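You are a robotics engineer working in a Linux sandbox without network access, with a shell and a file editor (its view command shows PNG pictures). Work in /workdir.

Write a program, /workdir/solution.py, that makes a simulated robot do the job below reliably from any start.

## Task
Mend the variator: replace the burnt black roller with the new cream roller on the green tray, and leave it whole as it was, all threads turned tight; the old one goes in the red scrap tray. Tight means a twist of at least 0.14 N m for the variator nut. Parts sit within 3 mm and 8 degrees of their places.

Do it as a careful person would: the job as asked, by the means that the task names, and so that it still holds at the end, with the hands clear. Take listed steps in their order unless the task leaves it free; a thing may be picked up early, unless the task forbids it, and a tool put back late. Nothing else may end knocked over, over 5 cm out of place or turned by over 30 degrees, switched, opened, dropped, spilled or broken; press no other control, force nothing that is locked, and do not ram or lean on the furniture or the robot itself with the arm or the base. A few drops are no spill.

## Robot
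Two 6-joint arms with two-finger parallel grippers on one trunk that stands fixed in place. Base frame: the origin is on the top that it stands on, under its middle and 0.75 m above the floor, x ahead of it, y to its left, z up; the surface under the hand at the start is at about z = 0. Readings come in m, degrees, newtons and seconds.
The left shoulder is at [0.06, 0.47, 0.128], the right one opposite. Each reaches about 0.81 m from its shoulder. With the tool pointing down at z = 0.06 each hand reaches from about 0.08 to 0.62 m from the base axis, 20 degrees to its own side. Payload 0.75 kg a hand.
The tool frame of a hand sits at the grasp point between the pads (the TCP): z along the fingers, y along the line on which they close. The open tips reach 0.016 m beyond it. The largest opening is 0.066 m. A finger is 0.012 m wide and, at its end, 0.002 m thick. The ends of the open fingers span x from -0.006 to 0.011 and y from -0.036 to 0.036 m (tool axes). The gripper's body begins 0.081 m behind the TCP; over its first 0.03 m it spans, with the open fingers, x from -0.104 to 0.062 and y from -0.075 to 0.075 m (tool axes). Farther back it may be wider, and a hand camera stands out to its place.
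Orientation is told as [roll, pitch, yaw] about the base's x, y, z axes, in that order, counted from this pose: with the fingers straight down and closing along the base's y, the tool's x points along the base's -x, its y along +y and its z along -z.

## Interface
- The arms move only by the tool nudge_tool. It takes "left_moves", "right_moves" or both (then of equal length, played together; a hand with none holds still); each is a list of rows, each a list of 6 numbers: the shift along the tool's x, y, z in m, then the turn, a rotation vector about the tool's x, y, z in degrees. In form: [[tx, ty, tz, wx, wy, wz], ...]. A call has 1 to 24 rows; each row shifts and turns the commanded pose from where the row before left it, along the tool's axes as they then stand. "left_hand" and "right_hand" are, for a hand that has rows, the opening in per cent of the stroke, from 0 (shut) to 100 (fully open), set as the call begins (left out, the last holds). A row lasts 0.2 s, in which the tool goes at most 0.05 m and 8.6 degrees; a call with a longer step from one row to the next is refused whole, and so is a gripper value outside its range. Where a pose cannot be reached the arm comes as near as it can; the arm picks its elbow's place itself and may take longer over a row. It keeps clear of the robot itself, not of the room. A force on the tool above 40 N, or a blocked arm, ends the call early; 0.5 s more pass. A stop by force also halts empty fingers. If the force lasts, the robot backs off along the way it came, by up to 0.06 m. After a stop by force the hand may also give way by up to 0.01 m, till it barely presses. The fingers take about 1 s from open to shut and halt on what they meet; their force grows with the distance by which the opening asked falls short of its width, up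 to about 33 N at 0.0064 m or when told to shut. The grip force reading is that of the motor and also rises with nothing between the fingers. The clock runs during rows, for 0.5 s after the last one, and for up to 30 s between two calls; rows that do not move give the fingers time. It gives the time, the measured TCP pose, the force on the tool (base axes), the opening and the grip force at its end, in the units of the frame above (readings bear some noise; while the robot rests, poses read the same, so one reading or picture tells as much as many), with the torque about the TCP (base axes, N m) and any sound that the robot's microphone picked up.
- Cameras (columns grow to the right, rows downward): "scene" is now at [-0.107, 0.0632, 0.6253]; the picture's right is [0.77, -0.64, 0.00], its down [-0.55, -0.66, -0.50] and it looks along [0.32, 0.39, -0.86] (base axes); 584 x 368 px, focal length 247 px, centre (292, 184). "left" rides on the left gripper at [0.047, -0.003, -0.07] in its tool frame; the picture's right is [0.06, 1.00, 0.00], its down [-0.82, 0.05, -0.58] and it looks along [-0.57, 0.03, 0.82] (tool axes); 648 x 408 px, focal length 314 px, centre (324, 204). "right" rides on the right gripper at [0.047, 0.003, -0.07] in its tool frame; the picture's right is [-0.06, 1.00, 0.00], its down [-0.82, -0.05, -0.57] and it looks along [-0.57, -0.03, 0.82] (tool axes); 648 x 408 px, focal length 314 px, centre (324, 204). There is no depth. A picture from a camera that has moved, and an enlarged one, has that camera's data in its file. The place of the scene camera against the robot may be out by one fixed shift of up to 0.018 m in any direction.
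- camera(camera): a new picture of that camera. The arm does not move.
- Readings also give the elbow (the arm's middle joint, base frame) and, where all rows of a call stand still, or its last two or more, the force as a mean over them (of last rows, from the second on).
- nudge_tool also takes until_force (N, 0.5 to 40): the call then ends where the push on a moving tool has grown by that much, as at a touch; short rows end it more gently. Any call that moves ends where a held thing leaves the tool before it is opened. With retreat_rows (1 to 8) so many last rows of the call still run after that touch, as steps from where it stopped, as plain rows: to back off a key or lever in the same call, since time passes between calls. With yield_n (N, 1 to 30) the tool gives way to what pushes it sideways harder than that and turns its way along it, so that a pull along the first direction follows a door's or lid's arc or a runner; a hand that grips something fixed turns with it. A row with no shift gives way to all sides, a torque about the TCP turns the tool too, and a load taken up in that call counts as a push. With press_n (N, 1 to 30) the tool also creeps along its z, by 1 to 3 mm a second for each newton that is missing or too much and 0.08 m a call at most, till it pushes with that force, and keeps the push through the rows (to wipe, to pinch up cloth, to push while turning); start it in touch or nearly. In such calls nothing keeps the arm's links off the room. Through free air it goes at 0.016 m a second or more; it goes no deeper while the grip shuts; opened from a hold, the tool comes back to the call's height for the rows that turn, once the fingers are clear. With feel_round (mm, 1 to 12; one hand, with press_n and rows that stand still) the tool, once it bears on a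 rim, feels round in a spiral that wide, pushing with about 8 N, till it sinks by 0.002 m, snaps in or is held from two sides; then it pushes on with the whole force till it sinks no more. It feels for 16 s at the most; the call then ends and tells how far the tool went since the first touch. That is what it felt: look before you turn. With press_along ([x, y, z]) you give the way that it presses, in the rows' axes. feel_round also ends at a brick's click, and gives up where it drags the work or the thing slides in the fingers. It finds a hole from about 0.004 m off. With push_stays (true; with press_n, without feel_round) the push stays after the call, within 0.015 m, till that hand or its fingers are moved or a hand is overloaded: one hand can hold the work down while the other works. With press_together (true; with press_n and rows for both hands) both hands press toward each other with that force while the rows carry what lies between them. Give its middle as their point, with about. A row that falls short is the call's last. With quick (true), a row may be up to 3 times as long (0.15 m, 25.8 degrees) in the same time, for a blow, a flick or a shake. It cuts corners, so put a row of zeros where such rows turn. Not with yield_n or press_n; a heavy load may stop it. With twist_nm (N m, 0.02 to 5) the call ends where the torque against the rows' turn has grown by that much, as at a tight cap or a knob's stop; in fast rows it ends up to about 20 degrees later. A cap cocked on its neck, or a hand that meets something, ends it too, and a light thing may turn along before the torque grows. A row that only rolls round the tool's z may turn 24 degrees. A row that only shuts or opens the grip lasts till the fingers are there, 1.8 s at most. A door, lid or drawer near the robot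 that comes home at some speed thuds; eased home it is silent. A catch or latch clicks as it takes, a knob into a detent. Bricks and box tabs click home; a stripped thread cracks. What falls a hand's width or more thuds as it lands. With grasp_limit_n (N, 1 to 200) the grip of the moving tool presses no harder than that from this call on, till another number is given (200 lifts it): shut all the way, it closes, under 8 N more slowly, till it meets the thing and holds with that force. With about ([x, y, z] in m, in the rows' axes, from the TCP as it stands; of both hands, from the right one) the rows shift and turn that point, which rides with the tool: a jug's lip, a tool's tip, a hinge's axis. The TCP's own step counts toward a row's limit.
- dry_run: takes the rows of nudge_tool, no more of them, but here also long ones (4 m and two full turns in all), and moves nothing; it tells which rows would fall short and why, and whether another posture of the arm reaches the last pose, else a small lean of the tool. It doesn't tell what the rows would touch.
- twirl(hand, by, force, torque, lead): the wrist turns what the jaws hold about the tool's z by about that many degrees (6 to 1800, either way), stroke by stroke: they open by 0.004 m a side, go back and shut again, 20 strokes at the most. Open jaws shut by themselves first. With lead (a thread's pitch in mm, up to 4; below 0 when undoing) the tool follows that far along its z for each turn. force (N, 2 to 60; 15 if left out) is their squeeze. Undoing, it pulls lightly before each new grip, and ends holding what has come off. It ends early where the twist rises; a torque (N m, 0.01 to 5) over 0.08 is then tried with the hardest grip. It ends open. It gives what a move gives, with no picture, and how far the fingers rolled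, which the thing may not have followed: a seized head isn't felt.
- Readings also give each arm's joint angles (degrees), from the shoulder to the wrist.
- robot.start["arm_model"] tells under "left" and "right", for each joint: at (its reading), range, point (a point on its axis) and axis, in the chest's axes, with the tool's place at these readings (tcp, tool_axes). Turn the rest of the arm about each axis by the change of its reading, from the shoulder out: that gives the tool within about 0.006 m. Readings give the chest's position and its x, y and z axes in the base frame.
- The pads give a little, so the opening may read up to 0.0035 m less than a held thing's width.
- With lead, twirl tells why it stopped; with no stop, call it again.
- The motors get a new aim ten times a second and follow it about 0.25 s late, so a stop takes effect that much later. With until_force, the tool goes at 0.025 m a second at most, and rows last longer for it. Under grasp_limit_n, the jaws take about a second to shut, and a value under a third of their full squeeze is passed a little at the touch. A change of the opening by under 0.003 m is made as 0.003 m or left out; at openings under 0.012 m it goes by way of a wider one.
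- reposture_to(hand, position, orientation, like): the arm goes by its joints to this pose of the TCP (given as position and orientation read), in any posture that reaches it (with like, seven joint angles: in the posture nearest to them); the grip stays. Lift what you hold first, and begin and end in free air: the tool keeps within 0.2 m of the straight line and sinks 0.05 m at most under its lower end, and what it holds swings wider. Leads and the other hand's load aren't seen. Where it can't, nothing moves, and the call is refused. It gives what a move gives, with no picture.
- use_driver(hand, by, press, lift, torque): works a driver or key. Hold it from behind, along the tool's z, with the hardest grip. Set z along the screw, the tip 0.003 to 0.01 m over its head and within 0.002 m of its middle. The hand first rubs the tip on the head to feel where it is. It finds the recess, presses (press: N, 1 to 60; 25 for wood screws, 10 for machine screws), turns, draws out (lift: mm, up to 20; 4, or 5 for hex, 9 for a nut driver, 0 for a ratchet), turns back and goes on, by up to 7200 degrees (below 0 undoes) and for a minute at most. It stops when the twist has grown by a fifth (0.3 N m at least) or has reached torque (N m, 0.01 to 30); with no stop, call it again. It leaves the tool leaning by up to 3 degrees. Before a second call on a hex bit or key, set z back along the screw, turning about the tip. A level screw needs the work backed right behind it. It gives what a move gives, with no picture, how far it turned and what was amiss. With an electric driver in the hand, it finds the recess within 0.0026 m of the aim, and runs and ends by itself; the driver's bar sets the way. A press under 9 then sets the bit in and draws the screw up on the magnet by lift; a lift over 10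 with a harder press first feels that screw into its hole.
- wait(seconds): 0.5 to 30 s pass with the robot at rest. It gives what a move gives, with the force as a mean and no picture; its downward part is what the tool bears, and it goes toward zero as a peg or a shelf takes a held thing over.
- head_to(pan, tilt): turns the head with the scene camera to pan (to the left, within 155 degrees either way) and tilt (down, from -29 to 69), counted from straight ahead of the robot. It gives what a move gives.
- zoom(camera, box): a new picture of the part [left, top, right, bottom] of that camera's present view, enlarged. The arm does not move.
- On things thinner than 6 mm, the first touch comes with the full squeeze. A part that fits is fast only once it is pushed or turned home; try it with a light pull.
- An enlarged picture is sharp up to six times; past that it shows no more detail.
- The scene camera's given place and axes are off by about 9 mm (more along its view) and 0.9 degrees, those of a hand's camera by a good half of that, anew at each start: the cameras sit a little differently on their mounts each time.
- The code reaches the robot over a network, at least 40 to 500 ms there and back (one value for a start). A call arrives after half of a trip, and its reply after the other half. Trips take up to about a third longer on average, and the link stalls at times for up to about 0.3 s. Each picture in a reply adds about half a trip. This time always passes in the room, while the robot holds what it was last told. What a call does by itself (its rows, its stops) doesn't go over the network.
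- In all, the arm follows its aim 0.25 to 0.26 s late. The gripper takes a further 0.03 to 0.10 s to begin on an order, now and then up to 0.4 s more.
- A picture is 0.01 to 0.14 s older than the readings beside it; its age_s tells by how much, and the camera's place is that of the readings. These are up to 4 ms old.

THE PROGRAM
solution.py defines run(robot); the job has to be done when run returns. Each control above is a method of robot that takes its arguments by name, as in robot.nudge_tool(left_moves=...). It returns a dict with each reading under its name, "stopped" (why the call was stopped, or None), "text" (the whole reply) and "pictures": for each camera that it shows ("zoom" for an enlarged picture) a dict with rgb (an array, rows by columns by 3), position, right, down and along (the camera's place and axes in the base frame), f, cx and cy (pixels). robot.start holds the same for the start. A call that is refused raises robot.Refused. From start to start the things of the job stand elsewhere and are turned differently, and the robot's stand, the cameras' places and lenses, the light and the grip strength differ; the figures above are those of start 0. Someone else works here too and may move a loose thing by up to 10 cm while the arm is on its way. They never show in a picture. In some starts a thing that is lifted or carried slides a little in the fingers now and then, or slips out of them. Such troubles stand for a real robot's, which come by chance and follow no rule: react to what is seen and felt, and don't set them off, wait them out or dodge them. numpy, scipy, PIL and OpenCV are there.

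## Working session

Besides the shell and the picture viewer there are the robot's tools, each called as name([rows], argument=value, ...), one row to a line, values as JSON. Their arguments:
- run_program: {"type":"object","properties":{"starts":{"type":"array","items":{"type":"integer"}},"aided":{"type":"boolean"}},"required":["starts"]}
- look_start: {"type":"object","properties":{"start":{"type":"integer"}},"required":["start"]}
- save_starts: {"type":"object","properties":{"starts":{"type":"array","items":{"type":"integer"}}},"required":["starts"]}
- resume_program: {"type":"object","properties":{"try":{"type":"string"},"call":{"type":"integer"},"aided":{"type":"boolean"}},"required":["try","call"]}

Start 0 reads:
clock: 0.0
left_position: [0.2961, 0.3697, 0.3]
left_orientation: [0.3, 0.6, -0.1]
left_wrist_force: [0.3, -0.2, 0.2]
left_wrist_torque: [-0.01, 0.02, 0.01]
left_gripper_width: 0.0659
left_grip_force: 0.0
left_joint angles: [23.1, -17.5, 0.0, 94.5, 0.0, 103.7, 22.9]
left_elbow: [0.029, 0.4829, 0.4321]
right_position: [0.3953, -0.47, 0.2037]
right_orientation: [-0.2, 0.7, 0.3]
right_wrist_force: [0.2, -0.3, -0.2]
right_wrist_torque: [0.01, 0.01, 0.03]
right_gripper_width: 0.0659
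right_grip_force: 0.0
right_joint angles: [0.1, -3.8, 0.0, 99.2, -0.2, 85.5, -0.2]
right_elbow: [0.0991, -0.4699, 0.4309]
chest position: [-0.0002, -0.0001, 0.128]
chest axes: [[1.0, 0.0, 0.0], [0.0, 1.0, 0.0], [0.0, 0.0, 1.0]]
head pan, tilt: [50.0, 59.7]
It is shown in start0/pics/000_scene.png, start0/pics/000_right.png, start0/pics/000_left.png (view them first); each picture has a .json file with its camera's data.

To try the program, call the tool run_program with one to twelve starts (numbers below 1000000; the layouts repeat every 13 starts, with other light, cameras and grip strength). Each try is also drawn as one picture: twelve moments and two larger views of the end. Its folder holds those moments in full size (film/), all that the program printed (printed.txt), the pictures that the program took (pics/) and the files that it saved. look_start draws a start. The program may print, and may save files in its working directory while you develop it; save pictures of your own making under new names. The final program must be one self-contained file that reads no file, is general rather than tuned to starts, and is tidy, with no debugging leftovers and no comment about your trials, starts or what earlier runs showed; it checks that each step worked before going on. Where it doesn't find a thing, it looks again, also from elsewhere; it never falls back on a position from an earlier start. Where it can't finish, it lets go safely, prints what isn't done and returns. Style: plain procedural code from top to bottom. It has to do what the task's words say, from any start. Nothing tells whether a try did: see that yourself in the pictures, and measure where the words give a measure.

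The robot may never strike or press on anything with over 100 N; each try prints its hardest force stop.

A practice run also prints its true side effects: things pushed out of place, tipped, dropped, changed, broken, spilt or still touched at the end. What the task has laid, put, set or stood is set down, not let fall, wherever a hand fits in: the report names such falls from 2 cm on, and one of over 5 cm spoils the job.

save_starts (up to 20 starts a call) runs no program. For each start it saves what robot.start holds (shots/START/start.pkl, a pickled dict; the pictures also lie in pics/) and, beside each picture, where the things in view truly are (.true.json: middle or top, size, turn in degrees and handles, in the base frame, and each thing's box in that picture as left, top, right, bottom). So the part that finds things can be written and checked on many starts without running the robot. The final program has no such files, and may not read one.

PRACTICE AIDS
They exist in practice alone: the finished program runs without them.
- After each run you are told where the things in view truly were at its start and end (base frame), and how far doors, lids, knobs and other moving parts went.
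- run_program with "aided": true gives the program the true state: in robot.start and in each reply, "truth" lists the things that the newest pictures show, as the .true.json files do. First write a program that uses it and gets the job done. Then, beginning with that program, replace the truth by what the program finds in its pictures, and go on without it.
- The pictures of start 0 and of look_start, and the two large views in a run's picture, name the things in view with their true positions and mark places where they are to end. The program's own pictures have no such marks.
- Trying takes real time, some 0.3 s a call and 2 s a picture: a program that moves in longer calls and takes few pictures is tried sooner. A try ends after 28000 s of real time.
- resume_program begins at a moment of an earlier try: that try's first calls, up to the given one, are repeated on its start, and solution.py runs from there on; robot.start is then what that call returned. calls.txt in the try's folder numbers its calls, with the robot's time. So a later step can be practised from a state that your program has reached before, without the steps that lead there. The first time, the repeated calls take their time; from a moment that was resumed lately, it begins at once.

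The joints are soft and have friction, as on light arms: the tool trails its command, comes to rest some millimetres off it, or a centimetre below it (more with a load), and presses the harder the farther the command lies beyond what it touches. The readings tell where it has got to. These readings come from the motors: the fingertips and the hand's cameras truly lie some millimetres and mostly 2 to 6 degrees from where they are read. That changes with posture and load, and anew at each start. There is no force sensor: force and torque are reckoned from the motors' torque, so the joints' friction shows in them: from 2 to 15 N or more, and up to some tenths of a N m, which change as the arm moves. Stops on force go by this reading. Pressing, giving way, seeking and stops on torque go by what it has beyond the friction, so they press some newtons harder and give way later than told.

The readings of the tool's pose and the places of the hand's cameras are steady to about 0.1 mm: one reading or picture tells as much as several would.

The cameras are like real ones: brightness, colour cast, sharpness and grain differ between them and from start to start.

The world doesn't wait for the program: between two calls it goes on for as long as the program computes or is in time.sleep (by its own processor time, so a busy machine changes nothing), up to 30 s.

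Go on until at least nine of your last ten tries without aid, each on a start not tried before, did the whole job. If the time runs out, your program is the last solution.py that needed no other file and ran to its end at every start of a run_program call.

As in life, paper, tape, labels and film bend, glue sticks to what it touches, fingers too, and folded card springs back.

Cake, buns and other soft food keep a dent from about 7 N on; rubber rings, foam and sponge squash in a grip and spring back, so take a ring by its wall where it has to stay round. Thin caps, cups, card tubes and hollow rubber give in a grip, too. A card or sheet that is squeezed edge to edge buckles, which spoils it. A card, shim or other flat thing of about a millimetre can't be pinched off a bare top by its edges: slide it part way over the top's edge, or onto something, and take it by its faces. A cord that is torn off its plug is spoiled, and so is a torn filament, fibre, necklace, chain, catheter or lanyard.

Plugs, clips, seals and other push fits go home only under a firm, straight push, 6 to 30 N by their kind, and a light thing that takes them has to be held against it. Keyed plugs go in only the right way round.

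```bash
cd /workdir; ls -laR . | head -50; for f in start0/pics/*.json; do echo $f; cat $f; echo; done; nproc; free -g; python3 -c "import sys, numpy, scipy, cv2; print(sys.version, numpy.__version__, scipy.__version__, cv2.__version__)"
```

```text
.:
total 16
drwxr-xr-x  4 agent agent 4096 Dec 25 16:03 .
drwxr-xr-x 22 root  root  4096 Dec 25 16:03 ..
drwxr-xr-x  2 agent agent 4096 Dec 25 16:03 pics
drwxr-xr-x  3 agent agent 4096 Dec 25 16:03 start0

./pics:
total 8
drwxr-xr-x 2 agent agent 4096 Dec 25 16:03 .
drwxr-xr-x 4 agent agent 4096 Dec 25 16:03 ..

./start0:
total 12
drwxr-xr-x 3 agent agent 4096 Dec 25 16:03 .
drwxr-xr-x 4 agent agent 4096 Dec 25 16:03 ..
drwxr-xr-x 2 agent agent 4096 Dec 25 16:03 pics

./start0/pics:
total 1184
drwxr-xr-x 2 agent agent   4096 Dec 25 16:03 .
drwxr-xr-x 3 agent agent   4096 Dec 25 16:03 ..
-rw-r--r-- 1 agent agent    196 Jan  1  1970 000_left.json
-rw-r--r-- 1 agent agent 342135 Jan  1  1970 000_left.png
-rw-r--r-- 1 agent agent    197 Jan  1  1970 000_right.json
-rw-r--r-- 1 agent agent 406908 Jan  1  1970 000_right.png
-rw-r--r-- 1 agent agent    198 Jan  1  1970 000_scene.json
-rw-r--r-- 1 agent agent 438027 Jan  1  1970 000_scene.png
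start0/pics/000_left.json
{"position": [0.2494, 0.3667, 0.3703], "right": [-0.0561, 0.9984, 0.0064], "down": [0.8226, 0.0426, 0.567], "along": [0.5659, 0.037, -0.8237], "f": 314.4, "cx": 324.0, "cy": 204.0, "age_s": 0.031}
start0/pics/000_right.json
{"position": [0.3488, -0.4671, 0.2747], "right": [0.056, 0.9984, -0.0041], "down": [0.824, -0.044, 0.5648], "along": [0.5637, -0.035, -0.8252], "f": 314.4, "cx": 324.0, "cy": 204.0, "age_s": 0.048}
start0/pics/000_scene.json
{"position": [-0.107, 0.0632, 0.6253], "right": [0.7664, -0.6423, 0.0], "down": [-0.5547, -0.6619, -0.5043], "along": [0.3239, 0.3865, -0.8635], "f": 247.3, "cx": 292.0, "cy": 184.0, "age_s": 0.042}
2
               total        used        free      shared  buff/cache   available
Mem:               3           0           3           0           0           3
Swap:              0           0           0
3.13.15 (main, Aug  5 2026, 12:25:43) [GCC 15.3.0] 2.3.5 1.16.1 4.12.0
```

View /workdir/start0/pics/000_scene.png

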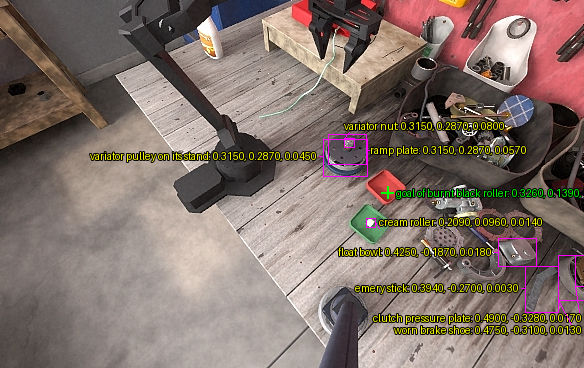

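View /workdir/start0/pics/000_left.png

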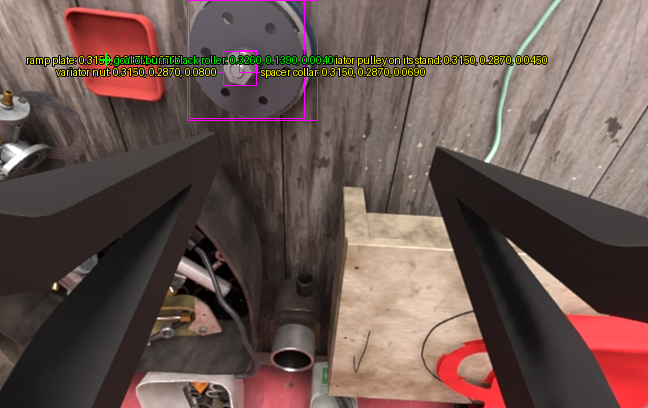

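View /workdir/start0/pics/000_right.png

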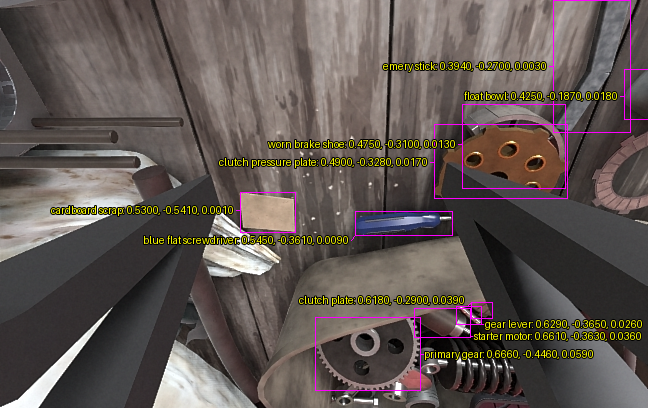

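save_starts(starts=[0,1,2,3,4,5,6,7,8,9,10,11,12])

```text
shots/0: start.pkl, pics/000_scene.true.json, pics/000_right.true.json, pics/000_left.true.json
shots/1: start.pkl, pics/000_scene.true.json, pics/000_right.true.json, pics/000_left.true.json
shots/2: start.pkl, pics/000_scene.true.json, pics/000_right.true.json, pics/000_left.true.json
shots/3: start.pkl, pics/000_scene.true.json, pics/000_right.true.json, pics/000_left.true.json
shots/4: start.pkl, pics/000_scene.true.json, pics/000_right.true.json, pics/000_left.true.json
shots/5: start.pkl, pics/000_scene.true.json, pics/000_right.true.json, pics/000_left.true.json
shots/6: start.pkl, pics/000_scene.true.json, pics/000_right.true.json, pics/000_left.true.json
shots/7: start.pkl, pics/000_scene.true.json, pics/000_right.true.json, pics/000_left.true.json
shots/8: start.pkl, pics/000_scene.true.json, pics/000_right.true.json, pics/000_left.true.json
shots/9: start.pkl, pics/000_scene.true.json, pics/000_right.true.json, pics/000_left.true.json
shots/10: start.pkl, pics/000_scene.true.json, pics/000_right.true.json, pics/000_left.true.json
shots/11: start.pkl, pics/000_scene.true.json, pics/000_right.true.json, pics/000_left.true.json
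shots/12: start.pkl, pics/000_scene.true.json, pics/000_right.true.json, pics/000_left.true.json
```

```bash
cd /workdir; ls shots/0 shots/0/pics; cat shots/0/pics/000_scene.true.json; echo; cat shots/0/pics/000_left.true.json; echo; python3 -c "
import pickle
d=pickle.load(open('shots/0/start.pkl','rb'))
for k,v in d.items():
    if k=='pictures':
        for c,p in v.items(): print(c,{a:(b.shape if a=='rgb' else b) for a,b in p.items()})
    else: print(k,repr(v))
"
```

```text
shots/0:
pics
start.pkl

shots/0/pics:
000_left.json
000_left.png
000_left.true.json
000_right.json
000_right.png
000_right.true.json
000_scene.json
000_scene.png
000_scene.true.json
{"time_s": 0.0, "things": [{"name": "variator pulley on its stand", "centre": [0.315, 0.287, 0.045], "size": [0.128, 0.128, 0.089], "yaw": -69.0, "tilt": 0, "foot_top_z": [0.0, 0.089], "box": [323, 139, 367, 176]}, {"name": "cream roller", "centre": [0.209, 0.096, 0.014], "size": [0.02, 0.02, 0.015], "yaw": -172.0, "tilt": 90, "foot_top_z": [0.004, 0.024], "box": [366, 218, 375, 227]}, {"name": "ramp plate", "centre": [0.315, 0.287, 0.057], "size": [0.108, 0.108, 0.014], "yaw": -69.0, "tilt": 0, "foot_top_z": [0.05, 0.064], "box": [328, 134, 366, 164]}, {"name": "spacer collar", "centre": [0.315, 0.287, 0.069], "size": [0.025, 0.025, 0.009], "yaw": -69.0, "tilt": 0, "foot_top_z": [0.064, 0.073]}, {"name": "variator nut", "centre": [0.315, 0.287, 0.08], "size": [0.027, 0.027, 0.013], "yaw": -69.0, "tilt": 0, "foot_top_z": [0.074, 0.087], "box": [344, 138, 354, 147]}, {"name": "scrap", "top": [0.326, 0.139, 0.004], "size": [0.078, 0.078], "yaw": -93.0}, {"name": "clutch pressure plate", "centre": [0.49, -0.328, 0.017], "size": [0.102, 0.102, 0.025], "yaw": -80.0, "tilt": 12, "foot_top_z": [-0.009, 0.043], "box": [575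, 255, 584, 286]}, {"name": "cardboard scrap", "centre": [0.53, -0.541, 0.001], "size": [0.058, 0.052, 0.002], "yaw": -90.0, "tilt": 0, "foot_top_z": [0.0, 0.003]}, {"name": "blue flat screwdriver", "centre": [0.545, -0.361, 0.009], "size": [0.18, 0.02, 0.02], "yaw": 93.0, "tilt": 23, "foot_top_z": [-0.004, 0.022]}, {"name": "worn brake shoe", "centre": [0.475, -0.31, 0.013], "size": [0.104, 0.062, 0.025], "yaw": 38.0, "tilt": 0, "foot_top_z": [0.0, 0.025], "box": [558, 255, 584, 300]}, {"name": "emery stick", "centre": [0.394, -0.27, 0.003], "size": [0.137, 0.035, 0.006], "yaw": 8.0, "tilt": 0, "foot_top_z": [0.0, 0.006], "box": [525, 266, 558, 312]}, {"name": "gear lever", "centre": [0.629, -0.365, 0.026], "size": [0.1, 0.08, 0.018], "yaw": -88.0, "tilt": 22, "foot_top_z": [-0.005, 0.056]}, {"name": "primary gear", "centre": [0.666, -0.446, 0.059], "size": [0.108, 0.108, 0.024], "yaw": -12.0, "tilt": 31, "foot_top_z": [0.011, 0.106]}, {"name": "starter motor", "centre": [0.661, -0.363, 0.036], "size": [0.084, 0.038, 0.038], "yaw": -117.0, "tilt": 30, "foot_top_z": [-0.002, 0.073]}, {"name": "clutch plate", "centre": [0.618, -0.29, 0.039], "size": [0.096, 0.096, 0.002], "yaw": -72.0, "tilt": 3, "foot_top_z": [0.036, 0.043]}, {"name": "float bowl", "centre": [0.425, -0.187, 0.018], "size": [0.06, 0.065, 0.035], "yaw": -120.0, "tilt": 0, "foot_top_z": [0.0, 0.035], "box": [498, 238, 536, 266]}]}
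{"time_s": 0.0, "things": [{"name": "variator pulley on its stand", "centre": [0.315, 0.287, 0.045], "size": [0.128, 0.128, 0.089], "yaw": -69.0, "tilt": 0, "foot_top_z": [0.0, 0.089], "box": [187, 0, 317, 120]}, {"name": "cream roller", "centre": [0.209, 0.096, 0.014], "size": [0.02, 0.02, 0.015], "yaw": -172.0, "tilt": 90, "foot_top_z": [0.004, 0.024]}, {"name": "ramp plate", "centre": [0.315, 0.287, 0.057], "size": [0.108, 0.108, 0.014], "yaw": -69.0, "tilt": 0, "foot_top_z": [0.05, 0.064], "box": [189, 0, 304, 118]}, {"name": "spacer collar", "centre": [0.315, 0.287, 0.069], "size": [0.025, 0.025, 0.009], "yaw": -69.0, "tilt": 0, "foot_top_z": [0.064, 0.073], "box": [239, 50, 257, 72]}, {"name": "variator nut", "centre": [0.315, 0.287, 0.08], "size": [0.027, 0.027, 0.013], "yaw": -69.0, "tilt": 0, "foot_top_z": [0.074, 0.087], "box": [223, 51, 256, 85]}, {"name": "scrap", "top": [0.326, 0.139, 0.004], "size": [0.078, 0.078], "yaw": -93.0}, {"name": "clutch pressure plate", "centre": [0.49, -0.328, 0.017], "size": [0.102, 0.102, 0.025], "yaw": -80.0, "tilt": 12, "foot_top_z": [-0.009, 0.043]}, {"name": "cardboard scrap", "centre": [0.53, -0.541, 0.001], "size": [0.058, 0.052, 0.002], "yaw": -90.0, "tilt": 0, "foot_top_z": [0.0, 0.003]}, {"name": "blue flat screwdriver", "centre": [0.545, -0.361, 0.009], "size": [0.18, 0.02, 0.02], "yaw": 93.0, "tilt": 23, "foot_top_z": [-0.004, 0.022]}, {"name": "worn brake shoe", "centre": [0.475, -0.31, 0.013], "size": [0.104, 0.062, 0.025], "yaw": 38.0, "tilt": 0, "foot_top_z": [0.0, 0.025]}, {"name": "emery stick", "centre": [0.394, -0.27, 0.003], "size": [0.137, 0.035, 0.006], "yaw": 8.0, "tilt": 0, "foot_top_z": [0.0, 0.006]}, {"name": "gear lever", "centre": [0.629, -0.365, 0.026], "size": [0.1, 0.08, 0.018], "yaw": -88.0, "tilt":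 22, "foot_top_z": [-0.005, 0.056]}, {"name": "primary gear", "centre": [0.666, -0.446, 0.059], "size": [0.108, 0.108, 0.024], "yaw": -12.0, "tilt": 31, "foot_top_z": [0.011, 0.106]}, {"name": "starter motor", "centre": [0.661, -0.363, 0.036], "size": [0.084, 0.038, 0.038], "yaw": -117.0, "tilt": 30, "foot_top_z": [-0.002, 0.073]}, {"name": "clutch plate", "centre": [0.618, -0.29, 0.039], "size": [0.096, 0.096, 0.002], "yaw": -72.0, "tilt": 3, "foot_top_z": [0.036, 0.043]}, {"name": "float bowl", "centre": [0.425, -0.187, 0.018], "size": [0.06, 0.065, 0.035], "yaw": -120.0, "tilt": 0, "foot_top_z": [0.0, 0.035]}]}
stopped None
text 'clock: 0.0\nleft_position: [0.2961, 0.3697, 0.3]\nleft_orientation: [0.3, 0.6, -0.1]\nleft_wrist_force: [0.3, -0.2, 0.2]\nleft_wrist_torque: [-0.01, 0.02, 0.01]\nleft_gripper_width: 0.0659\nleft_grip_force: 0.0\nleft_joint angles: [23.1, -17.5, 0.0, 94.5, 0.0, 103.7, 22.9]\nleft_elbow: [0.029, 0.4829, 0.4321]\nright_position: [0.3953, -0.47, 0.2037]\nright_orientation: [-0.2, 0.7, 0.3]\nright_wrist_force: [0.2, -0.3, -0.2]\nright_wrist_torque: [0.01, 0.01, 0.03]\nright_gripper_width: 0.0659\nright_grip_force: 0.0\nright_joint angles: [0.1, -3.8, 0.0, 99.2, -0.2, 85.5, -0.2]\nright_elbow: [0.0991, -0.4699, 0.4309]\nchest position: [-0.0002, -0.0001, 0.128]\nchest axes: [[1.0, 0.0, 0.0], [0.0, 1.0, 0.0], [0.0, 0.0, 1.0]]\nhead pan, tilt: [50.0, 59.7]'
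clock 0.0
left_position [0.2961, 0.3697, 0.3]
left_orientation [0.3, 0.6, -0.1]
left_wrist_force [0.3, -0.2, 0.2]
left_wrist_torque [-0.01, 0.02, 0.01]
left_gripper_width 0.0659
left_grip_force 0.0
left_joint angles [23.1, -17.5, 0.0, 94.5, 0.0, 103.7, 22.9]
left_elbow [0.029, 0.4829, 0.4321]
right_position [0.3953, -0.47, 0.2037]
right_orientation [-0.2, 0.7, 0.3]
right_wrist_force [0.2, -0.3, -0.2]
right_wrist_torque [0.01, 0.01, 0.03]
right_gripper_width 0.0659
right_grip_force 0.0
right_joint angles [0.1, -3.8, 0.0, 99.2, -0.2, 85.5, -0.2]
right_elbow [0.0991, -0.4699, 0.4309]
chest position [-0.0002, -0.0001, 0.128]
chest axes [[1.0, 0.0, 0.0], [0.0, 1.0, 0.0], [0.0, 0.0, 1.0]]
head pan, tilt [50.0, 59.7]
scene {'position': array([-0.107 ,  0.0632,  0.6253]), 'right': array([ 0.7664, -0.6423,  0.    ]), 'down': array([-0.5547, -0.6619, -0.5043]), 'along': array([ 0.3239,  0.3865, -0.8635]), 'f': 247.3, 'cx': 292.0, 'cy': 184.0, 'age_s': 0.042, 'rgb': (368, 584, 3)}
right {'position': array([ 0.3488, -0.4671,  0.2747]), 'right': array([ 0.056 ,  0.9984, -0.0041]), 'down': array([ 0.824 , -0.044 ,  0.5648]), 'along': array([ 0.5637, -0.035 , -0.8252]), 'f': 314.4, 'cx': 324.0, 'cy': 204.0, 'age_s': 0.048, 'rgb': (408, 648, 3)}
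left {'position': array([0.2494, 0.3667, 0.3703]), 'right': array([-0.0561,  0.9984,  0.0064]), 'down': array([0.8226, 0.0426, 0.567 ]), 'along': array([ 0.5659,  0.037 , -0.8237]), 'f': 314.4, 'cx': 324.0, 'cy': 204.0, 'age_s': 0.031, 'rgb': (408, 648, 3)}
arm_model {'left': {'at': [23.05, -17.5, 0.0, 94.48, -0.02, 103.72, 22.93], 'range': [[-175.0, 175.0], [-104.0, 70.0], [0.0, 0.0], [2.0, 178.0], [-175.0, 175.0], [-105.0, 126.0], [-175.0, 175.0]], 'point': [[0.06, 0.47, -0.048], [0.06, 0.47, 0.0], [0.06, 0.47, 0.0], [0.0293, 0.4831, 0.3041], [0.2086, 0.4068, 0.3491], [0.2982, 0.3686, 0.3716], [0.297, 0.3691, 0.2669]], 'axis': [[0.0, 0.0, -1.0], [0.3916, 0.9201, 0.0], [0.0, 0.0, 0.0], [0.3916, 0.9201, 0.0], [-0.8965, 0.3815, -0.2252], [0.3915, 0.9202, 0.0003], [0.0112, -0.0051, 0.9999]], 'slides': [False, False, False, False, False, False, False], 'tcp': [0.2961, 0.3696, 0.1719], 'tool_axes': [[-0.9999, 0.0012, 0.0104], [0.0013, 1.0, 0.0051], [-0.0104, 0.0051, -0.9999]]}, 'right': {'at': [0.13, -3.83, 0.0, 99.16, -0.2, 85.45, -0.23], 'range': [[-175.0, 175.0], [-104.0, 70.0], [0.0, 0.0], [2.0, 178.0], [-175.0, 175.0], [-105.0, 126.0], [-175.0, 175.0]], 'point': [[0.06, -0.47, -0.048], [0.06, -0.47, 0.0], [0.06, -0.47, 0.0], [0.0994, -0.4699, 0.3033], [0.2985, -0.4695, 0.2848], [0.3981, -0.4692, 0.2755], [0.3966, -0.4696, 0.1707]], 'axis': [[0.0, 0.0, 1.0], [-0.0022, 1.0, 0.0], [0.0, 0.0, 0.0], [-0.0022, 1.0, 0.0], [0.9957, 0.0022, -0.0929], [-0.0026, 1.0, -0.0036], [-0.0137, -0.0036, -0.9999]], 'slides': [False, False, False, False, False, False, False], 'tcp': [0.3954, -0.47, 0.0757], 'tool_axes': [[-0.9999, -0.0058, 0.0129], [-0.0058, 1.0, -0.0035], [-0.0129, -0.0036, -0.9999]]}}
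```

```bash
cd /workdir; python3 -c "
import pickle, json, numpy as np
from PIL import Image
ims=[]
for s in range(13):
    d=pickle.load(open(f'shots/{s}/start.pkl','rb'))
    t=json.load(open(f'shots/{s}/pics/000_scene.true.json'))
    print(s, d['left_position'], d['left_orientation'], d['right_position'], d['head pan, tilt'], d['chest position'], d['pictures']['scene']['position'], d['pictures']['scene']['f'], d['pictures']['left']['f'], d['arm_model']['left']['point'][0])
    for x in t['things']:
        if any(k in x['name'] for k in ['variator','roller','ramp','collar']) or x['name']=='scrap':
            print('    ',{k:v for k,v in x.items() if k!='box'})
    print('    others:',[x['name'] for x in t['things']][6:])
    ims.append(d['pictures']['scene']['rgb'])
ims+= [np.zeros_like(ims[0])]*2
for k in range(0,12,6):
    Image.fromarray(np.vstack([np.hstack(ims[k+i*2:k+i*2+2]) for i in range(3)])).save(f'pics/scenes{k}.png')
"
```

```text
0 [0.2961, 0.3697, 0.3] [0.3, 0.6, -0.1] [0.3953, -0.47, 0.2037] [50.0, 59.7] [-0.0002, -0.0001, 0.128] [-0.107   0.0632  0.6253] 247.3 314.4 [0.06, 0.47, -0.048]
     {'name': 'variator pulley on its stand', 'centre': [0.315, 0.287, 0.045], 'size': [0.128, 0.128, 0.089], 'yaw': -69.0, 'tilt': 0, 'foot_top_z': [0.0, 0.089]}
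     {'name': 'cream roller', 'centre': [0.209, 0.096, 0.014], 'size': [0.02, 0.02, 0.015], 'yaw': -172.0, 'tilt': 90, 'foot_top_z': [0.004, 0.024]}
     {'name': 'ramp plate', 'centre': [0.315, 0.287, 0.057], 'size': [0.108, 0.108, 0.014], 'yaw': -69.0, 'tilt': 0, 'foot_top_z': [0.05, 0.064]}
     {'name': 'spacer collar', 'centre': [0.315, 0.287, 0.069], 'size': [0.025, 0.025, 0.009], 'yaw': -69.0, 'tilt': 0, 'foot_top_z': [0.064, 0.073]}
     {'name': 'variator nut', 'centre': [0.315, 0.287, 0.08], 'size': [0.027, 0.027, 0.013], 'yaw': -69.0, 'tilt': 0, 'foot_top_z': [0.074, 0.087]}
     {'name': 'scrap', 'top': [0.326, 0.139, 0.004], 'size': [0.078, 0.078], 'yaw': -93.0}
    others: ['clutch pressure plate', 'cardboard scrap', 'blue flat screwdriver', 'worn brake shoe', 'emery stick', 'gear lever', 'primary gear', 'starter motor', 'clutch plate', 'float bowl']
1 [0.305, 0.3481, 0.3094] [0.3, 0.6, -0.1] [0.3955, -0.4697, 0.2037] [9.4, 61.1] [-0.0002, 0.0001, 0.1281] [-0.0809  0.0132  0.6233] 266.0 314.4 [0.06, 0.47, -0.048]
     {'name': 'variator pulley on its stand', 'centre': [0.305, 0.31, 0.045], 'size': [0.128, 0.128, 0.089], 'yaw': -86.0, 'tilt': 0, 'foot_top_z': [0.0, 0.089]}
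     {'name': 'cream roller', 'centre': [0.207, 0.102, 0.014], 'size': [0.02, 0.02, 0.015], 'yaw': 156.0, 'tilt': 90, 'foot_top_z': [0.004, 0.024]}
     {'name': 'ramp plate', 'centre': [0.305, 0.31, 0.057], 'size': [0.108, 0.108, 0.014], 'yaw': -86.0, 'tilt': 0, 'foot_top_z': [0.05, 0.064]}
     {'name': 'variator nut', 'centre': [0.305, 0.31, 0.08], 'size': [0.027, 0.027, 0.013], 'yaw': -86.0, 'tilt': 0, 'foot_top_z': [0.074, 0.087]}
     {'name': 'scrap', 'top': [0.359, 0.154, 0.004], 'size': [0.078, 0.078], 'yaw': -173.0}
    others: ['cardboard scrap', 'blue flat screwdriver', 'worn brake shoe', 'emery stick', 'gear lever', 'primary gear', 'starter motor', 'clutch plate', 'float bowl', 'finned cylinder']
2 [0.3455, 0.4447, 0.2611] [0.0, 0.8, -0.1] [0.3953, -0.4705, 0.2036] [39.1, 54.1] [0.0003, 0.0, 0.1279] [-0.0894  0.0574  0.6338] 271.6 314.4 [0.06, 0.47, -0.048]
     {'name': 'variator pulley on its stand', 'centre': [0.29, 0.28, 0.045], 'size': [0.128, 0.128, 0.089], 'yaw': -89.0, 'tilt': 0, 'foot_top_z': [0.0, 0.089]}
     {'name': 'cream roller', 'centre': [0.208, 0.126, 0.014], 'size': [0.02, 0.02, 0.015], 'yaw': -155.0, 'tilt': 90, 'foot_top_z': [0.004, 0.024]}
     {'name': 'ramp plate', 'centre': [0.29, 0.28, 0.057], 'size': [0.108, 0.108, 0.014], 'yaw': -89.0, 'tilt': 0, 'foot_top_z': [0.05, 0.064]}
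     {'name': 'variator nut', 'centre': [0.29, 0.28, 0.08], 'size': [0.027, 0.027, 0.013], 'yaw': -89.0, 'tilt': 0, 'foot_top_z': [0.074, 0.087]}
     {'name': 'scrap', 'top': [0.351, 0.14, 0.004], 'size': [0.078, 0.078], 'yaw': 97.0}
    others: ['cardboard scrap', 'blue flat screwdriver', 'green wire', 'worn brake shoe', 'emery stick', 'gear lever', 'primary gear', 'starter motor', 'clutch plate', 'float bowl']
3 [0.2701, 0.3201, 0.3517] [0.5, 0.6, -0.1] [0.3956, -0.4699, 0.2038] [31.8, 67.3] [-0.0002, 0.0, 0.1281] [-0.1008  0.0367  0.6152] 285.6 314.4 [0.06, 0.47, -0.048]
     {'name': 'variator pulley on its stand', 'centre': [0.159, 0.274, 0.045], 'size': [0.128, 0.128, 0.089], 'yaw': -101.0, 'tilt': 0, 'foot_top_z': [0.0, 0.089]}
     {'name': 'cream roller', 'centre': [0.204, 0.113, 0.014], 'size': [0.02, 0.02, 0.015], 'yaw': -159.0, 'tilt': 90, 'foot_top_z': [0.004, 0.024]}
     {'name': 'ramp plate', 'centre': [0.159, 0.274, 0.057], 'size': [0.108, 0.108, 0.014], 'yaw': -101.0, 'tilt': 0, 'foot_top_z': [0.05, 0.064]}
     {'name': 'variator nut', 'centre': [0.159, 0.274, 0.08], 'size': [0.027, 0.027, 0.013], 'yaw': -101.0, 'tilt': 0, 'foot_top_z': [0.074, 0.087]}
     {'name': 'scrap', 'top': [0.337, 0.14, 0.004], 'size': [0.078, 0.078], 'yaw': -101.0}
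    others: ['cardboard scrap', 'blue flat screwdriver', 'worn brake shoe', 'emery stick', 'gear lever', 'primary gear', 'starter motor', 'clutch plate', 'float bowl', 'finned cylinder']
4 [0.2872, 0.3051, 0.3523] [0.5, 0.5, 0.0] [0.3952, -0.4701, 0.2031] [15.4, 57.2] [-0.0001, -0.0001, 0.1279] [-0.0767  0.0229  0.629 ] 296.7 314.4 [0.06, 0.47, -0.048]
     {'name': 'variator pulley on its stand', 'centre': [0.253, 0.335, 0.045], 'size': [0.128, 0.128, 0.089], 'yaw': -36.0, 'tilt': 0, 'foot_top_z': [0.0, 0.089]}
     {'name': 'cream roller', 'centre': [0.213, 0.112, 0.014], 'size': [0.02, 0.02, 0.015], 'yaw': 148.0, 'tilt': 90, 'foot_top_z': [0.004, 0.024]}
     {'name': 'ramp plate', 'centre': [0.253, 0.335, 0.057], 'size': [0.108, 0.108, 0.014], 'yaw': -36.0, 'tilt': 0, 'foot_top_z': [0.05, 0.064]}
     {'name': 'variator nut', 'centre': [0.253, 0.335, 0.08], 'size': [0.027, 0.027, 0.013], 'yaw': -36.0, 'tilt': 0, 'foot_top_z': [0.074, 0.087]}
     {'name': 'scrap', 'top': [0.352, 0.177, 0.004], 'size': [0.078, 0.078], 'yaw': -77.0}
    others: ['cardboard scrap', 'blue flat screwdriver', 'worn brake shoe', 'emery stick', 'gear lever', 'primary gear', 'starter motor', 'clutch plate', 'float bowl', 'finned cylinder']
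5 [0.2782, 0.419, 0.2822] [0.2, 0.6, 0.1] [0.3951, -0.4699, 0.2035] [49.7, 52.9] [0.0, -0.0001, 0.1281] [-0.1     0.0708  0.6357] 290.5 314.4 [0.06, 0.47, -0.048]
     {'name': 'variator pulley on its stand', 'centre': [0.224, 0.309, 0.045], 'size': [0.128, 0.128, 0.089], 'yaw': -53.0, 'tilt': 0, 'foot_top_z': [0.0, 0.089]}
     {'name': 'cream roller', 'centre': [0.223, 0.099, 0.014], 'size': [0.02, 0.02, 0.015], 'yaw': -163.0, 'tilt': 90, 'foot_top_z': [0.004, 0.024]}
     {'name': 'ramp plate', 'centre': [0.224, 0.309, 0.057], 'size': [0.108, 0.108, 0.014], 'yaw': -53.0, 'tilt': 0, 'foot_top_z': [0.05, 0.064]}
     {'name': 'variator nut', 'centre': [0.224, 0.309, 0.08], 'size': [0.027, 0.027, 0.013], 'yaw': -53.0, 'tilt': 0, 'foot_top_z': [0.074, 0.087]}
     {'name': 'scrap', 'top': [0.334, 0.145, 0.004], 'size': [0.078, 0.078], 'yaw': -89.0}
    others: ['cardboard scrap', 'blue flat screwdriver', 'worn brake shoe', 'emery stick', 'gear lever', 'primary gear', 'green wire', 'starter motor', 'clutch plate', 'float bowl']
6 [0.3744, 0.4207, 0.286] [0.1, 0.6, 0.0] [0.3953, -0.4691, 0.2035] [17.5, 62.2] [0.0001, -0.0, 0.1278] [-0.0851  0.0236  0.6219] 269.0 314.4 [0.06, 0.47, -0.048]
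     {'name': 'variator pulley on its stand', 'centre': [0.265, 0.294, 0.045], 'size': [0.128, 0.128, 0.089], 'yaw': -80.0, 'tilt': 0, 'foot_top_z': [0.0, 0.089]}
     {'name': 'cream roller', 'centre': [0.244, 0.13, 0.014], 'size': [0.02, 0.02, 0.015], 'yaw': -178.0, 'tilt': 90, 'foot_top_z': [0.004, 0.024]}
     {'name': 'ramp plate', 'centre': [0.265, 0.294, 0.057], 'size': [0.108, 0.108, 0.014], 'yaw': -80.0, 'tilt': 0, 'foot_top_z': [0.05, 0.064]}
     {'name': 'variator nut', 'centre': [0.265, 0.294, 0.08], 'size': [0.027, 0.027, 0.013], 'yaw': -80.0, 'tilt': 0, 'foot_top_z': [0.074, 0.087]}
     {'name': 'scrap', 'top': [0.358, 0.145, 0.004], 'size': [0.078, 0.078], 'yaw': -78.0}
    others: ['cardboard scrap', 'blue flat screwdriver', 'worn brake shoe', 'green wire', 'emery stick', 'gear lever', 'primary gear', 'starter motor', 'clutch plate', 'steel brake shoe']
7 [0.297, 0.4044, 0.2634] [0.1, 0.6, -0.1] [0.3953, -0.4696, 0.2032] [29.4, 56.3] [-0.0001, -0.0001, 0.1279] [-0.0835  0.0431  0.6304] 230.9 314.4 [0.06, 0.47, -0.048]
     {'name': 'variator pulley on its stand', 'centre': [0.3, 0.346, 0.045], 'size': [0.128, 0.128, 0.089], 'yaw': -86.0, 'tilt': 0, 'foot_top_z': [0.0, 0.089]}
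     {'name': 'cream roller', 'centre': [0.225, 0.081, 0.014], 'size': [0.02, 0.02, 0.015], 'yaw': -166.0, 'tilt': 90, 'foot_top_z': [0.004, 0.024]}
     {'name': 'ramp plate', 'centre': [0.3, 0.346, 0.057], 'size': [0.108, 0.108, 0.014], 'yaw': -86.0, 'tilt': 0, 'foot_top_z': [0.05, 0.064]}
     {'name': 'spacer collar', 'centre': [0.3, 0.346, 0.069], 'size': [0.025, 0.025, 0.009], 'yaw': -86.0, 'tilt': 0, 'foot_top_z': [0.064, 0.073]}
     {'name': 'variator nut', 'centre': [0.3, 0.346, 0.08], 'size': [0.027, 0.027, 0.013], 'yaw': -86.0, 'tilt': 0, 'foot_top_z': [0.074, 0.087]}
     {'name': 'scrap', 'top': [0.363, 0.151, 0.004], 'size': [0.078, 0.078], 'yaw': -88.0}
    others: ['clutch pressure plate', 'cardboard scrap', 'blue flat screwdriver', 'worn brake shoe', 'emery stick', 'gear lever', 'green wire', 'primary gear', 'starter motor', 'clutch plate']
8 [0.3267, 0.4912, 0.2736] [0.0, 0.6, 0.1] [0.3952, -0.4691, 0.2035] [39.2, 51.8] [0.0001, -0.0001, 0.128] [-0.087   0.0596  0.6375] 236.1 314.4 [0.06, 0.47, -0.048]
     {'name': 'variator pulley on its stand', 'centre': [0.138, 0.31, 0.045], 'size': [0.128, 0.128, 0.089], 'yaw': -72.0, 'tilt': 0, 'foot_top_z': [0.0, 0.089]}
     {'name': 'cream roller', 'centre': [0.19, 0.104, 0.014], 'size': [0.02, 0.02, 0.015], 'yaw': 167.0, 'tilt': 90, 'foot_top_z': [0.004, 0.024]}
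     {'name': 'ramp plate', 'centre': [0.138, 0.31, 0.057], 'size': [0.108, 0.108, 0.014], 'yaw': -72.0, 'tilt': 0, 'foot_top_z': [0.05, 0.064]}
     {'name': 'variator nut', 'centre': [0.138, 0.31, 0.08], 'size': [0.027, 0.027, 0.013], 'yaw': -72.0, 'tilt': 0, 'foot_top_z': [0.074, 0.087]}
     {'name': 'scrap', 'top': [0.334, 0.153, 0.004], 'size': [0.078, 0.078], 'yaw': -82.0}
    others: ['green wire', 'cardboard scrap', 'blue flat screwdriver', 'worn brake shoe', 'emery stick', 'gear lever', 'primary gear', 'starter motor', 'clutch plate', 'float bowl']
9 [0.3547, 0.4184, 0.2901] [0.0, 0.7, 0.1] [0.3949, -0.471, 0.2031] [9.0, 52.0] [-0.0001, -0.0001, 0.1281] [-0.0671  0.0147  0.6372] 224.9 314.4 [0.06, 0.47, -0.048]
     {'name': 'variator pulley on its stand', 'centre': [0.283, 0.322, 0.045], 'size': [0.128, 0.128, 0.089], 'yaw': -55.0, 'tilt': 0, 'foot_top_z': [0.0, 0.089]}
     {'name': 'cream roller', 'centre': [0.231, 0.112, 0.014], 'size': [0.02, 0.02, 0.015], 'yaw': -166.0, 'tilt': 90, 'foot_top_z': [0.004, 0.024]}
     {'name': 'ramp plate', 'centre': [0.283, 0.322, 0.057], 'size': [0.108, 0.108, 0.014], 'yaw': -55.0, 'tilt': 0, 'foot_top_z': [0.05, 0.064]}
     {'name': 'variator nut', 'centre': [0.283, 0.322, 0.08], 'size': [0.027, 0.027, 0.013], 'yaw': -55.0, 'tilt': 0, 'foot_top_z': [0.074, 0.087]}
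     {'name': 'scrap', 'top': [0.354, 0.161, 0.004], 'size': [0.078, 0.078], 'yaw': -90.0}
    others: ['cardboard scrap', 'blue flat screwdriver', 'worn brake shoe', 'emery stick', 'green wire', 'gear lever', 'primary gear', 'starter motor', 'clutch plate', 'float bowl']
10 [0.3006, 0.4421, 0.2902] [0.2, 0.5, 0.1] [0.3952, -0.4691, 0.2031] [36.3, 59.5] [-0.0, 0.0001, 0.128] [-0.0932  0.049   0.6256] 245.3 314.4 [0.06, 0.47, -0.048]
     {'name': 'variator pulley on its stand', 'centre': [0.18, 0.317, 0.045], 'size': [0.128, 0.128, 0.089], 'yaw': -77.0, 'tilt': 0, 'foot_top_z': [0.0, 0.089]}
     {'name': 'cream roller', 'centre': [0.208, 0.111, 0.014], 'size': [0.02, 0.02, 0.015], 'yaw': -165.0, 'tilt': 90, 'foot_top_z': [0.004, 0.024]}
     {'name': 'ramp plate', 'centre': [0.18, 0.317, 0.057], 'size': [0.108, 0.108, 0.014], 'yaw': -77.0, 'tilt': 0, 'foot_top_z': [0.05, 0.064]}
     {'name': 'variator nut', 'centre': [0.18, 0.317, 0.08], 'size': [0.027, 0.027, 0.013], 'yaw': -77.0, 'tilt': 0, 'foot_top_z': [0.074, 0.087]}
     {'name': 'scrap', 'top': [0.325, 0.141, 0.004], 'size': [0.078, 0.078], 'yaw': 177.0}
    others: ['cardboard scrap', 'blue flat screwdriver', 'worn brake shoe', 'emery stick', 'green wire', 'gear lever', 'primary gear', 'starter motor', 'clutch plate', 'float bowl']
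11 [0.2961, 0.41, 0.2633] [0.2, 0.6, -0.1] [0.3953, -0.4698, 0.2035] [18.7, 52.5] [-0.0, -0.0001, 0.1279] [-0.0715  0.03    0.6365] 254.9 314.4 [0.06, 0.47, -0.048]
     {'name': 'variator pulley on its stand', 'centre': [0.202, 0.303, 0.045], 'size': [0.128, 0.128, 0.089], 'yaw': -103.0, 'tilt': 0, 'foot_top_z': [0.0, 0.089]}
     {'name': 'cream roller', 'centre': [0.23, 0.087, 0.014], 'size': [0.02, 0.02, 0.015], 'yaw': -168.0, 'tilt': 90, 'foot_top_z': [0.004, 0.024]}
     {'name': 'ramp plate', 'centre': [0.202, 0.303, 0.057], 'size': [0.108, 0.108, 0.014], 'yaw': -103.0, 'tilt': 0, 'foot_top_z': [0.05, 0.064]}
     {'name': 'variator nut', 'centre': [0.202, 0.303, 0.08], 'size': [0.027, 0.027, 0.013], 'yaw': -103.0, 'tilt': 0, 'foot_top_z': [0.074, 0.087]}
     {'name': 'scrap', 'top': [0.353, 0.156, 0.004], 'size': [0.078, 0.078], 'yaw': -97.0}
    others: ['cardboard scrap', 'blue flat screwdriver', 'worn brake shoe', 'emery stick', 'green wire', 'gear lever', 'primary gear', 'starter motor', 'clutch plate', 'float bowl']
12 [0.3598, 0.4375, 0.2702] [0.1, 0.8, -0.1] [0.395, -0.4696, 0.2034] [42.4, 59.2] [0.0003, 0.0002, 0.1282] [-0.0985  0.0562  0.626 ] 297.1 314.4 [0.06, 0.47, -0.048]
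     {'name': 'variator pulley on its stand', 'centre': [0.208, 0.314, 0.045], 'size': [0.128, 0.128, 0.089], 'yaw': -40.0, 'tilt': 0, 'foot_top_z': [0.0, 0.089]}
     {'name': 'cream roller', 'centre': [0.219, 0.117, 0.014], 'size': [0.02, 0.02, 0.015], 'yaw': -151.0, 'tilt': 90, 'foot_top_z': [0.004, 0.024]}
     {'name': 'ramp plate', 'centre': [0.208, 0.314, 0.057], 'size': [0.108, 0.108, 0.014], 'yaw': -40.0, 'tilt': 0, 'foot_top_z': [0.05, 0.064]}
     {'name': 'variator nut', 'centre': [0.208, 0.314, 0.08], 'size': [0.027, 0.027, 0.013], 'yaw': -40.0, 'tilt': 0, 'foot_top_z': [0.074, 0.087]}
     {'name': 'scrap', 'top': [0.357, 0.148, 0.004], 'size': [0.078, 0.078], 'yaw': -80.0}
    others: ['cardboard scrap', 'blue flat screwdriver', 'green wire', 'worn brake shoe', 'emery stick', 'gear lever', 'primary gear', 'starter motor', 'clutch plate', 'float bowl']
```

View /workdir/pics/scenes0.png

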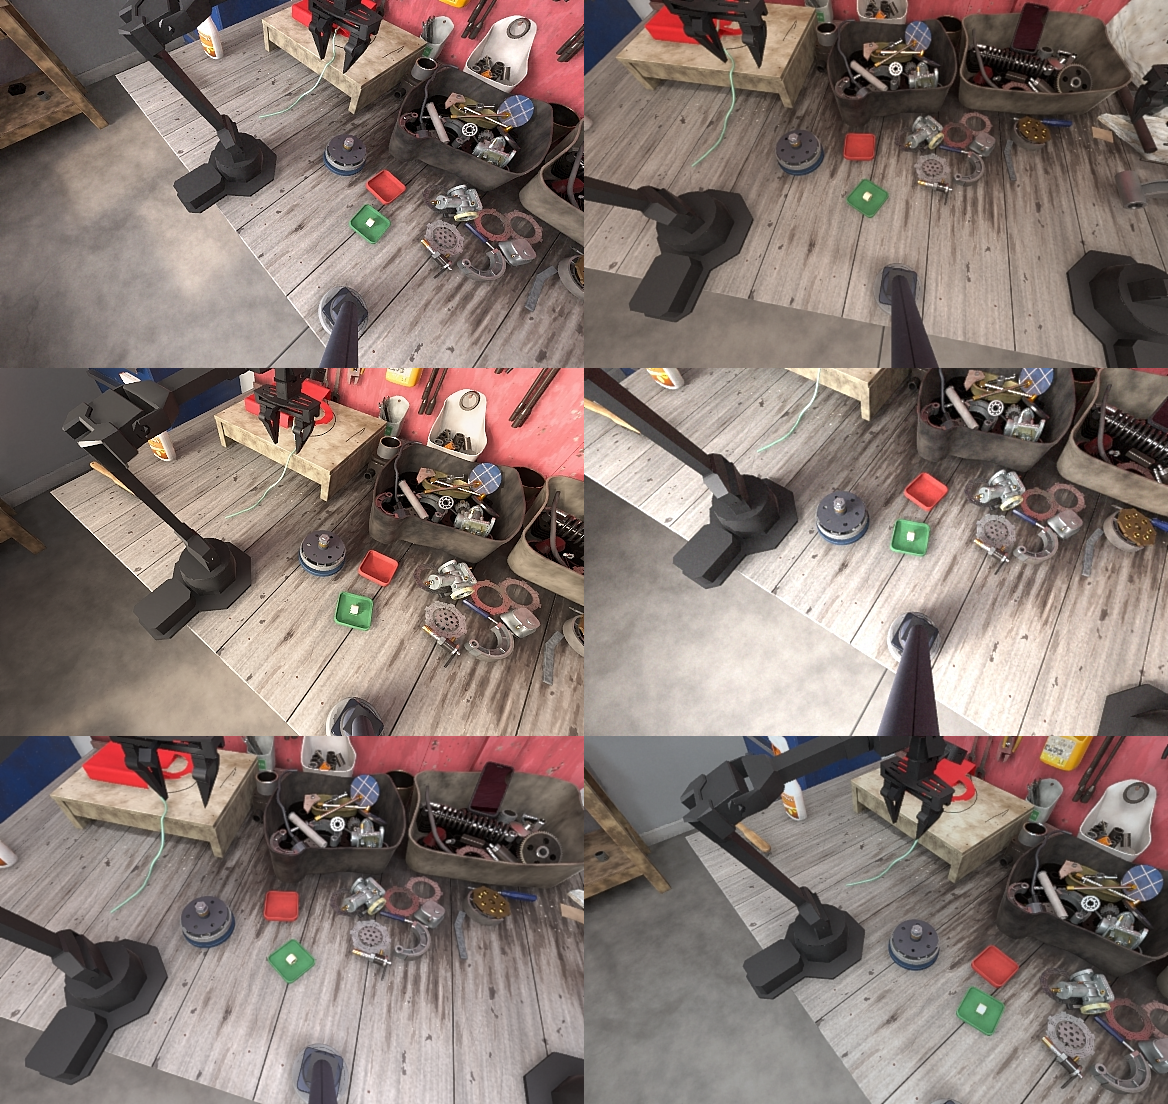

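View /workdir/pics/scenes6.png

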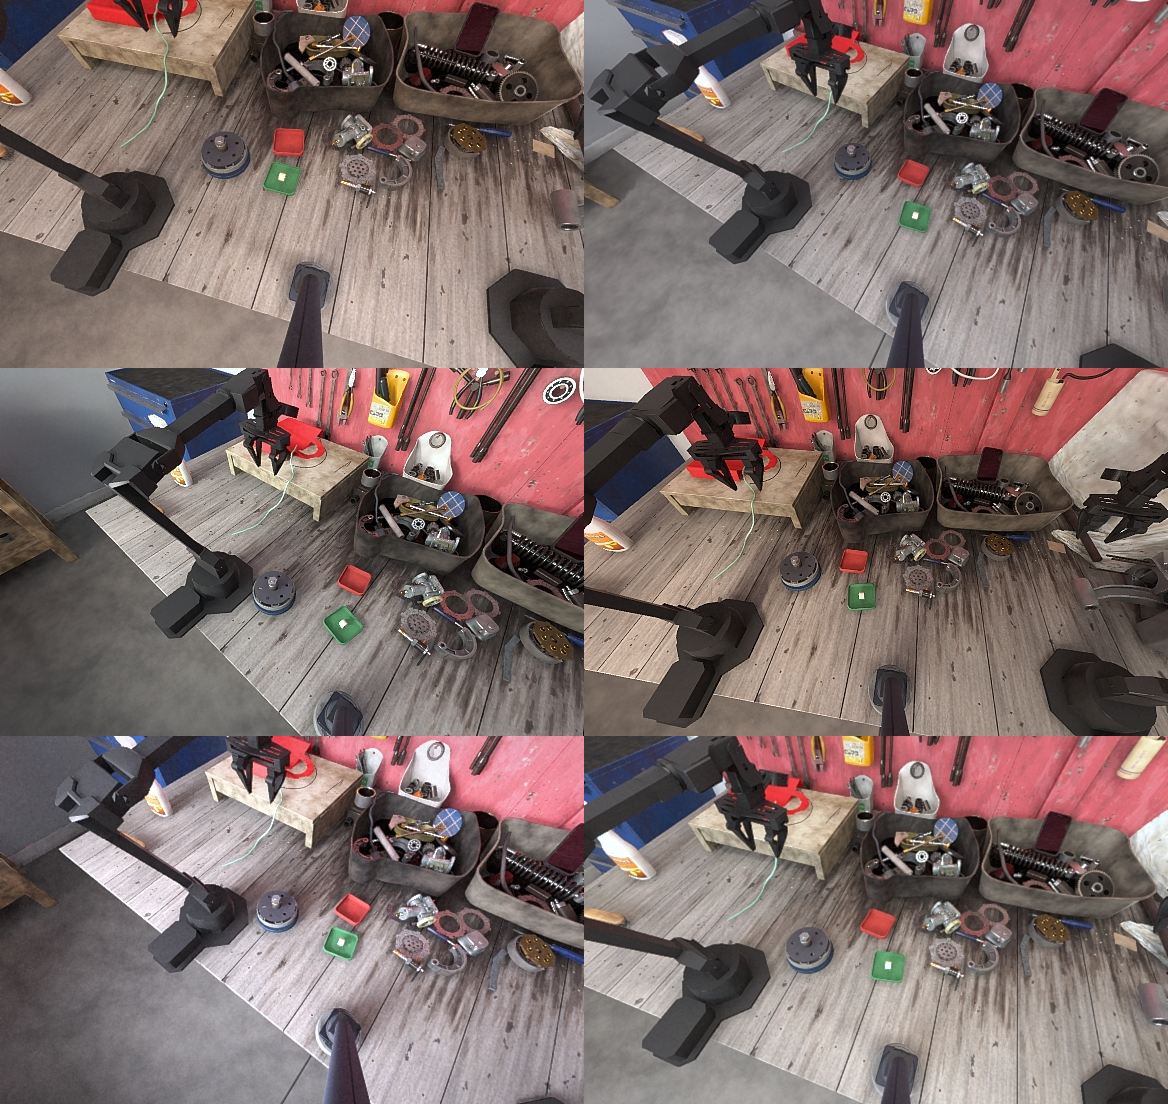

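```bash
cd /workdir; mkdir -p dev; cat > dev/lib0.py <<'EOF'
import numpy as np, cv2, math
from scipy.spatial.transform import Rotation as Rot
R0 = np.diag([-1.0, 1.0, -1.0])
def rmat(rpy):
    return Rot.from_euler('xyz', rpy, degrees=True).as_matrix() @ R0
def rpy(R):
    return Rot.from_matrix(R @ R0).as_euler('xyz', degrees=True)
S = {}
def init(robot):
    S['robot'] = robot
    S['r'] = robot.start
    S['p'] = np.array(robot.start['left_position'])
    S['R'] = rmat(robot.start['left_orientation'])
def rows_to(p, R, step=0.03, turn=6.0, hold=0):
    p0, Ra = S['p'], S['R']
    rv = Rot.from_matrix(Ra.T @ R).as_rotvec()
    n = max(1, math.ceil(np.linalg.norm(p - p0) / step), math.ceil(np.degrees(np.linalg.norm(rv)) / turn))
    rows = []
    for i in range(n):
        Ri = Ra @ Rot.from_rotvec(rv * i / n).as_matrix()
        rows.append([*(Ri.T @ (p - p0) / n), *np.degrees(rv / n)])
    rows += [[0.0] * 6] * hold
    return [[float(v) for v in r] for r in rows]
def show(tag, r):
    print(tag, 't=%.1f' % r['clock'], 'cmd', np.round(S['p'], 4), np.round(rpy(S['R']), 1), 'pos', r['left_position'], r['left_orientation'], 'F', r['left_wrist_force'], 'T', r['left_wrist_torque'], 'w', r['left_gripper_width'], r['left_grip_force'], 'stop', r['stopped'], list(r.get('pictures', {})))
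def go(p, R=None, tag='go', step=0.03, turn=6.0, hold=0, **kw):
    p = np.array(p, float)
    R = S['R'] if R is None else R
    rows = rows_to(p, R, step, turn, hold)
    for i in range(0, len(rows), 24):
        r = S['robot'].nudge_tool(left_moves=rows[i:i + 24], **kw)
    S['p'], S['R'], S['r'] = p, R, r
    show(tag, r)
    return r
def proj(pic, P):
    d = np.asarray(P) - pic['position']
    z = d @ pic['along']
    return np.stack([pic['cx'] + pic['f'] * (d @ pic['right']) / z, pic['cy'] + pic['f'] * (d @ pic['down']) / z], -1)
def truth(r, name):
    for t in r['truth']:
        if t['name'] == name:
            return t
EOF
cat > dev/e1.py <<'EOF'
def run(robot):
    init(robot)
    print(robot.start['truth'])
    print([m for m in dir(robot) if not m.startswith('_')])
    c = np.array(truth(robot.start, 'variator nut')['centre'])
    u, v = proj(robot.start['pictures']['scene'], c - [0, 0, 0.03])
    r = robot.zoom(camera='scene', box=[int(u - 48), int(v - 30), int(u + 48), int(v + 30)])
    print(r['text']); print({k: x for k, x in r['pictures']['zoom'].items() if k != 'rgb'}, r['pictures']['zoom']['rgb'].shape)
    r = go(S['p'], hold=2)
    print(r['text'])
    r = go([c[0], c[1], 0.2], rmat([0, 0, 0]))
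    print(r['text'])
    r = robot.camera(camera='left')
    r = go([c[0], c[1], 0.12], rmat([0, 0, 0]))
    r = robot.camera(camera='left')
    u, v = proj(r['pictures']['left'], c)
    r = robot.zoom(camera='left', box=[int(u - 108), int(v - 68), int(u + 108), int(v + 68)])
    r = go([c[0]-0.06, c[1], 0.12], rmat([0, 0, 0]))
    r = robot.camera(camera='left')
    r = go([c[0]-0.09, c[1], 0.1], rmat([0, -20, 0]))
    r = robot.camera(camera='left')
    r = go([c[0]-0.09, c[1], 0.06], rmat([0, -35, 0]))
    r = robot.camera(camera='left')
    r = go([c[0]-0.09, c[1], 0.15], rmat([0, 0, 0]))
    g = np.array(truth(robot.start, 'cream roller')['centre'])
    r = go([g[0], g[1], 0.15], rmat([0, 0, 0]))
    r = go([g[0], g[1], 0.06], rmat([0, 0, 0]))
    r = robot.camera(camera='left')
    print(r['text'])
    r = go([g[0], g[1], 0.15], rmat([0, 0, 0]))
EOF
cat dev/lib0.py dev/e1.py > solution.py
```

```text
(no output)
```

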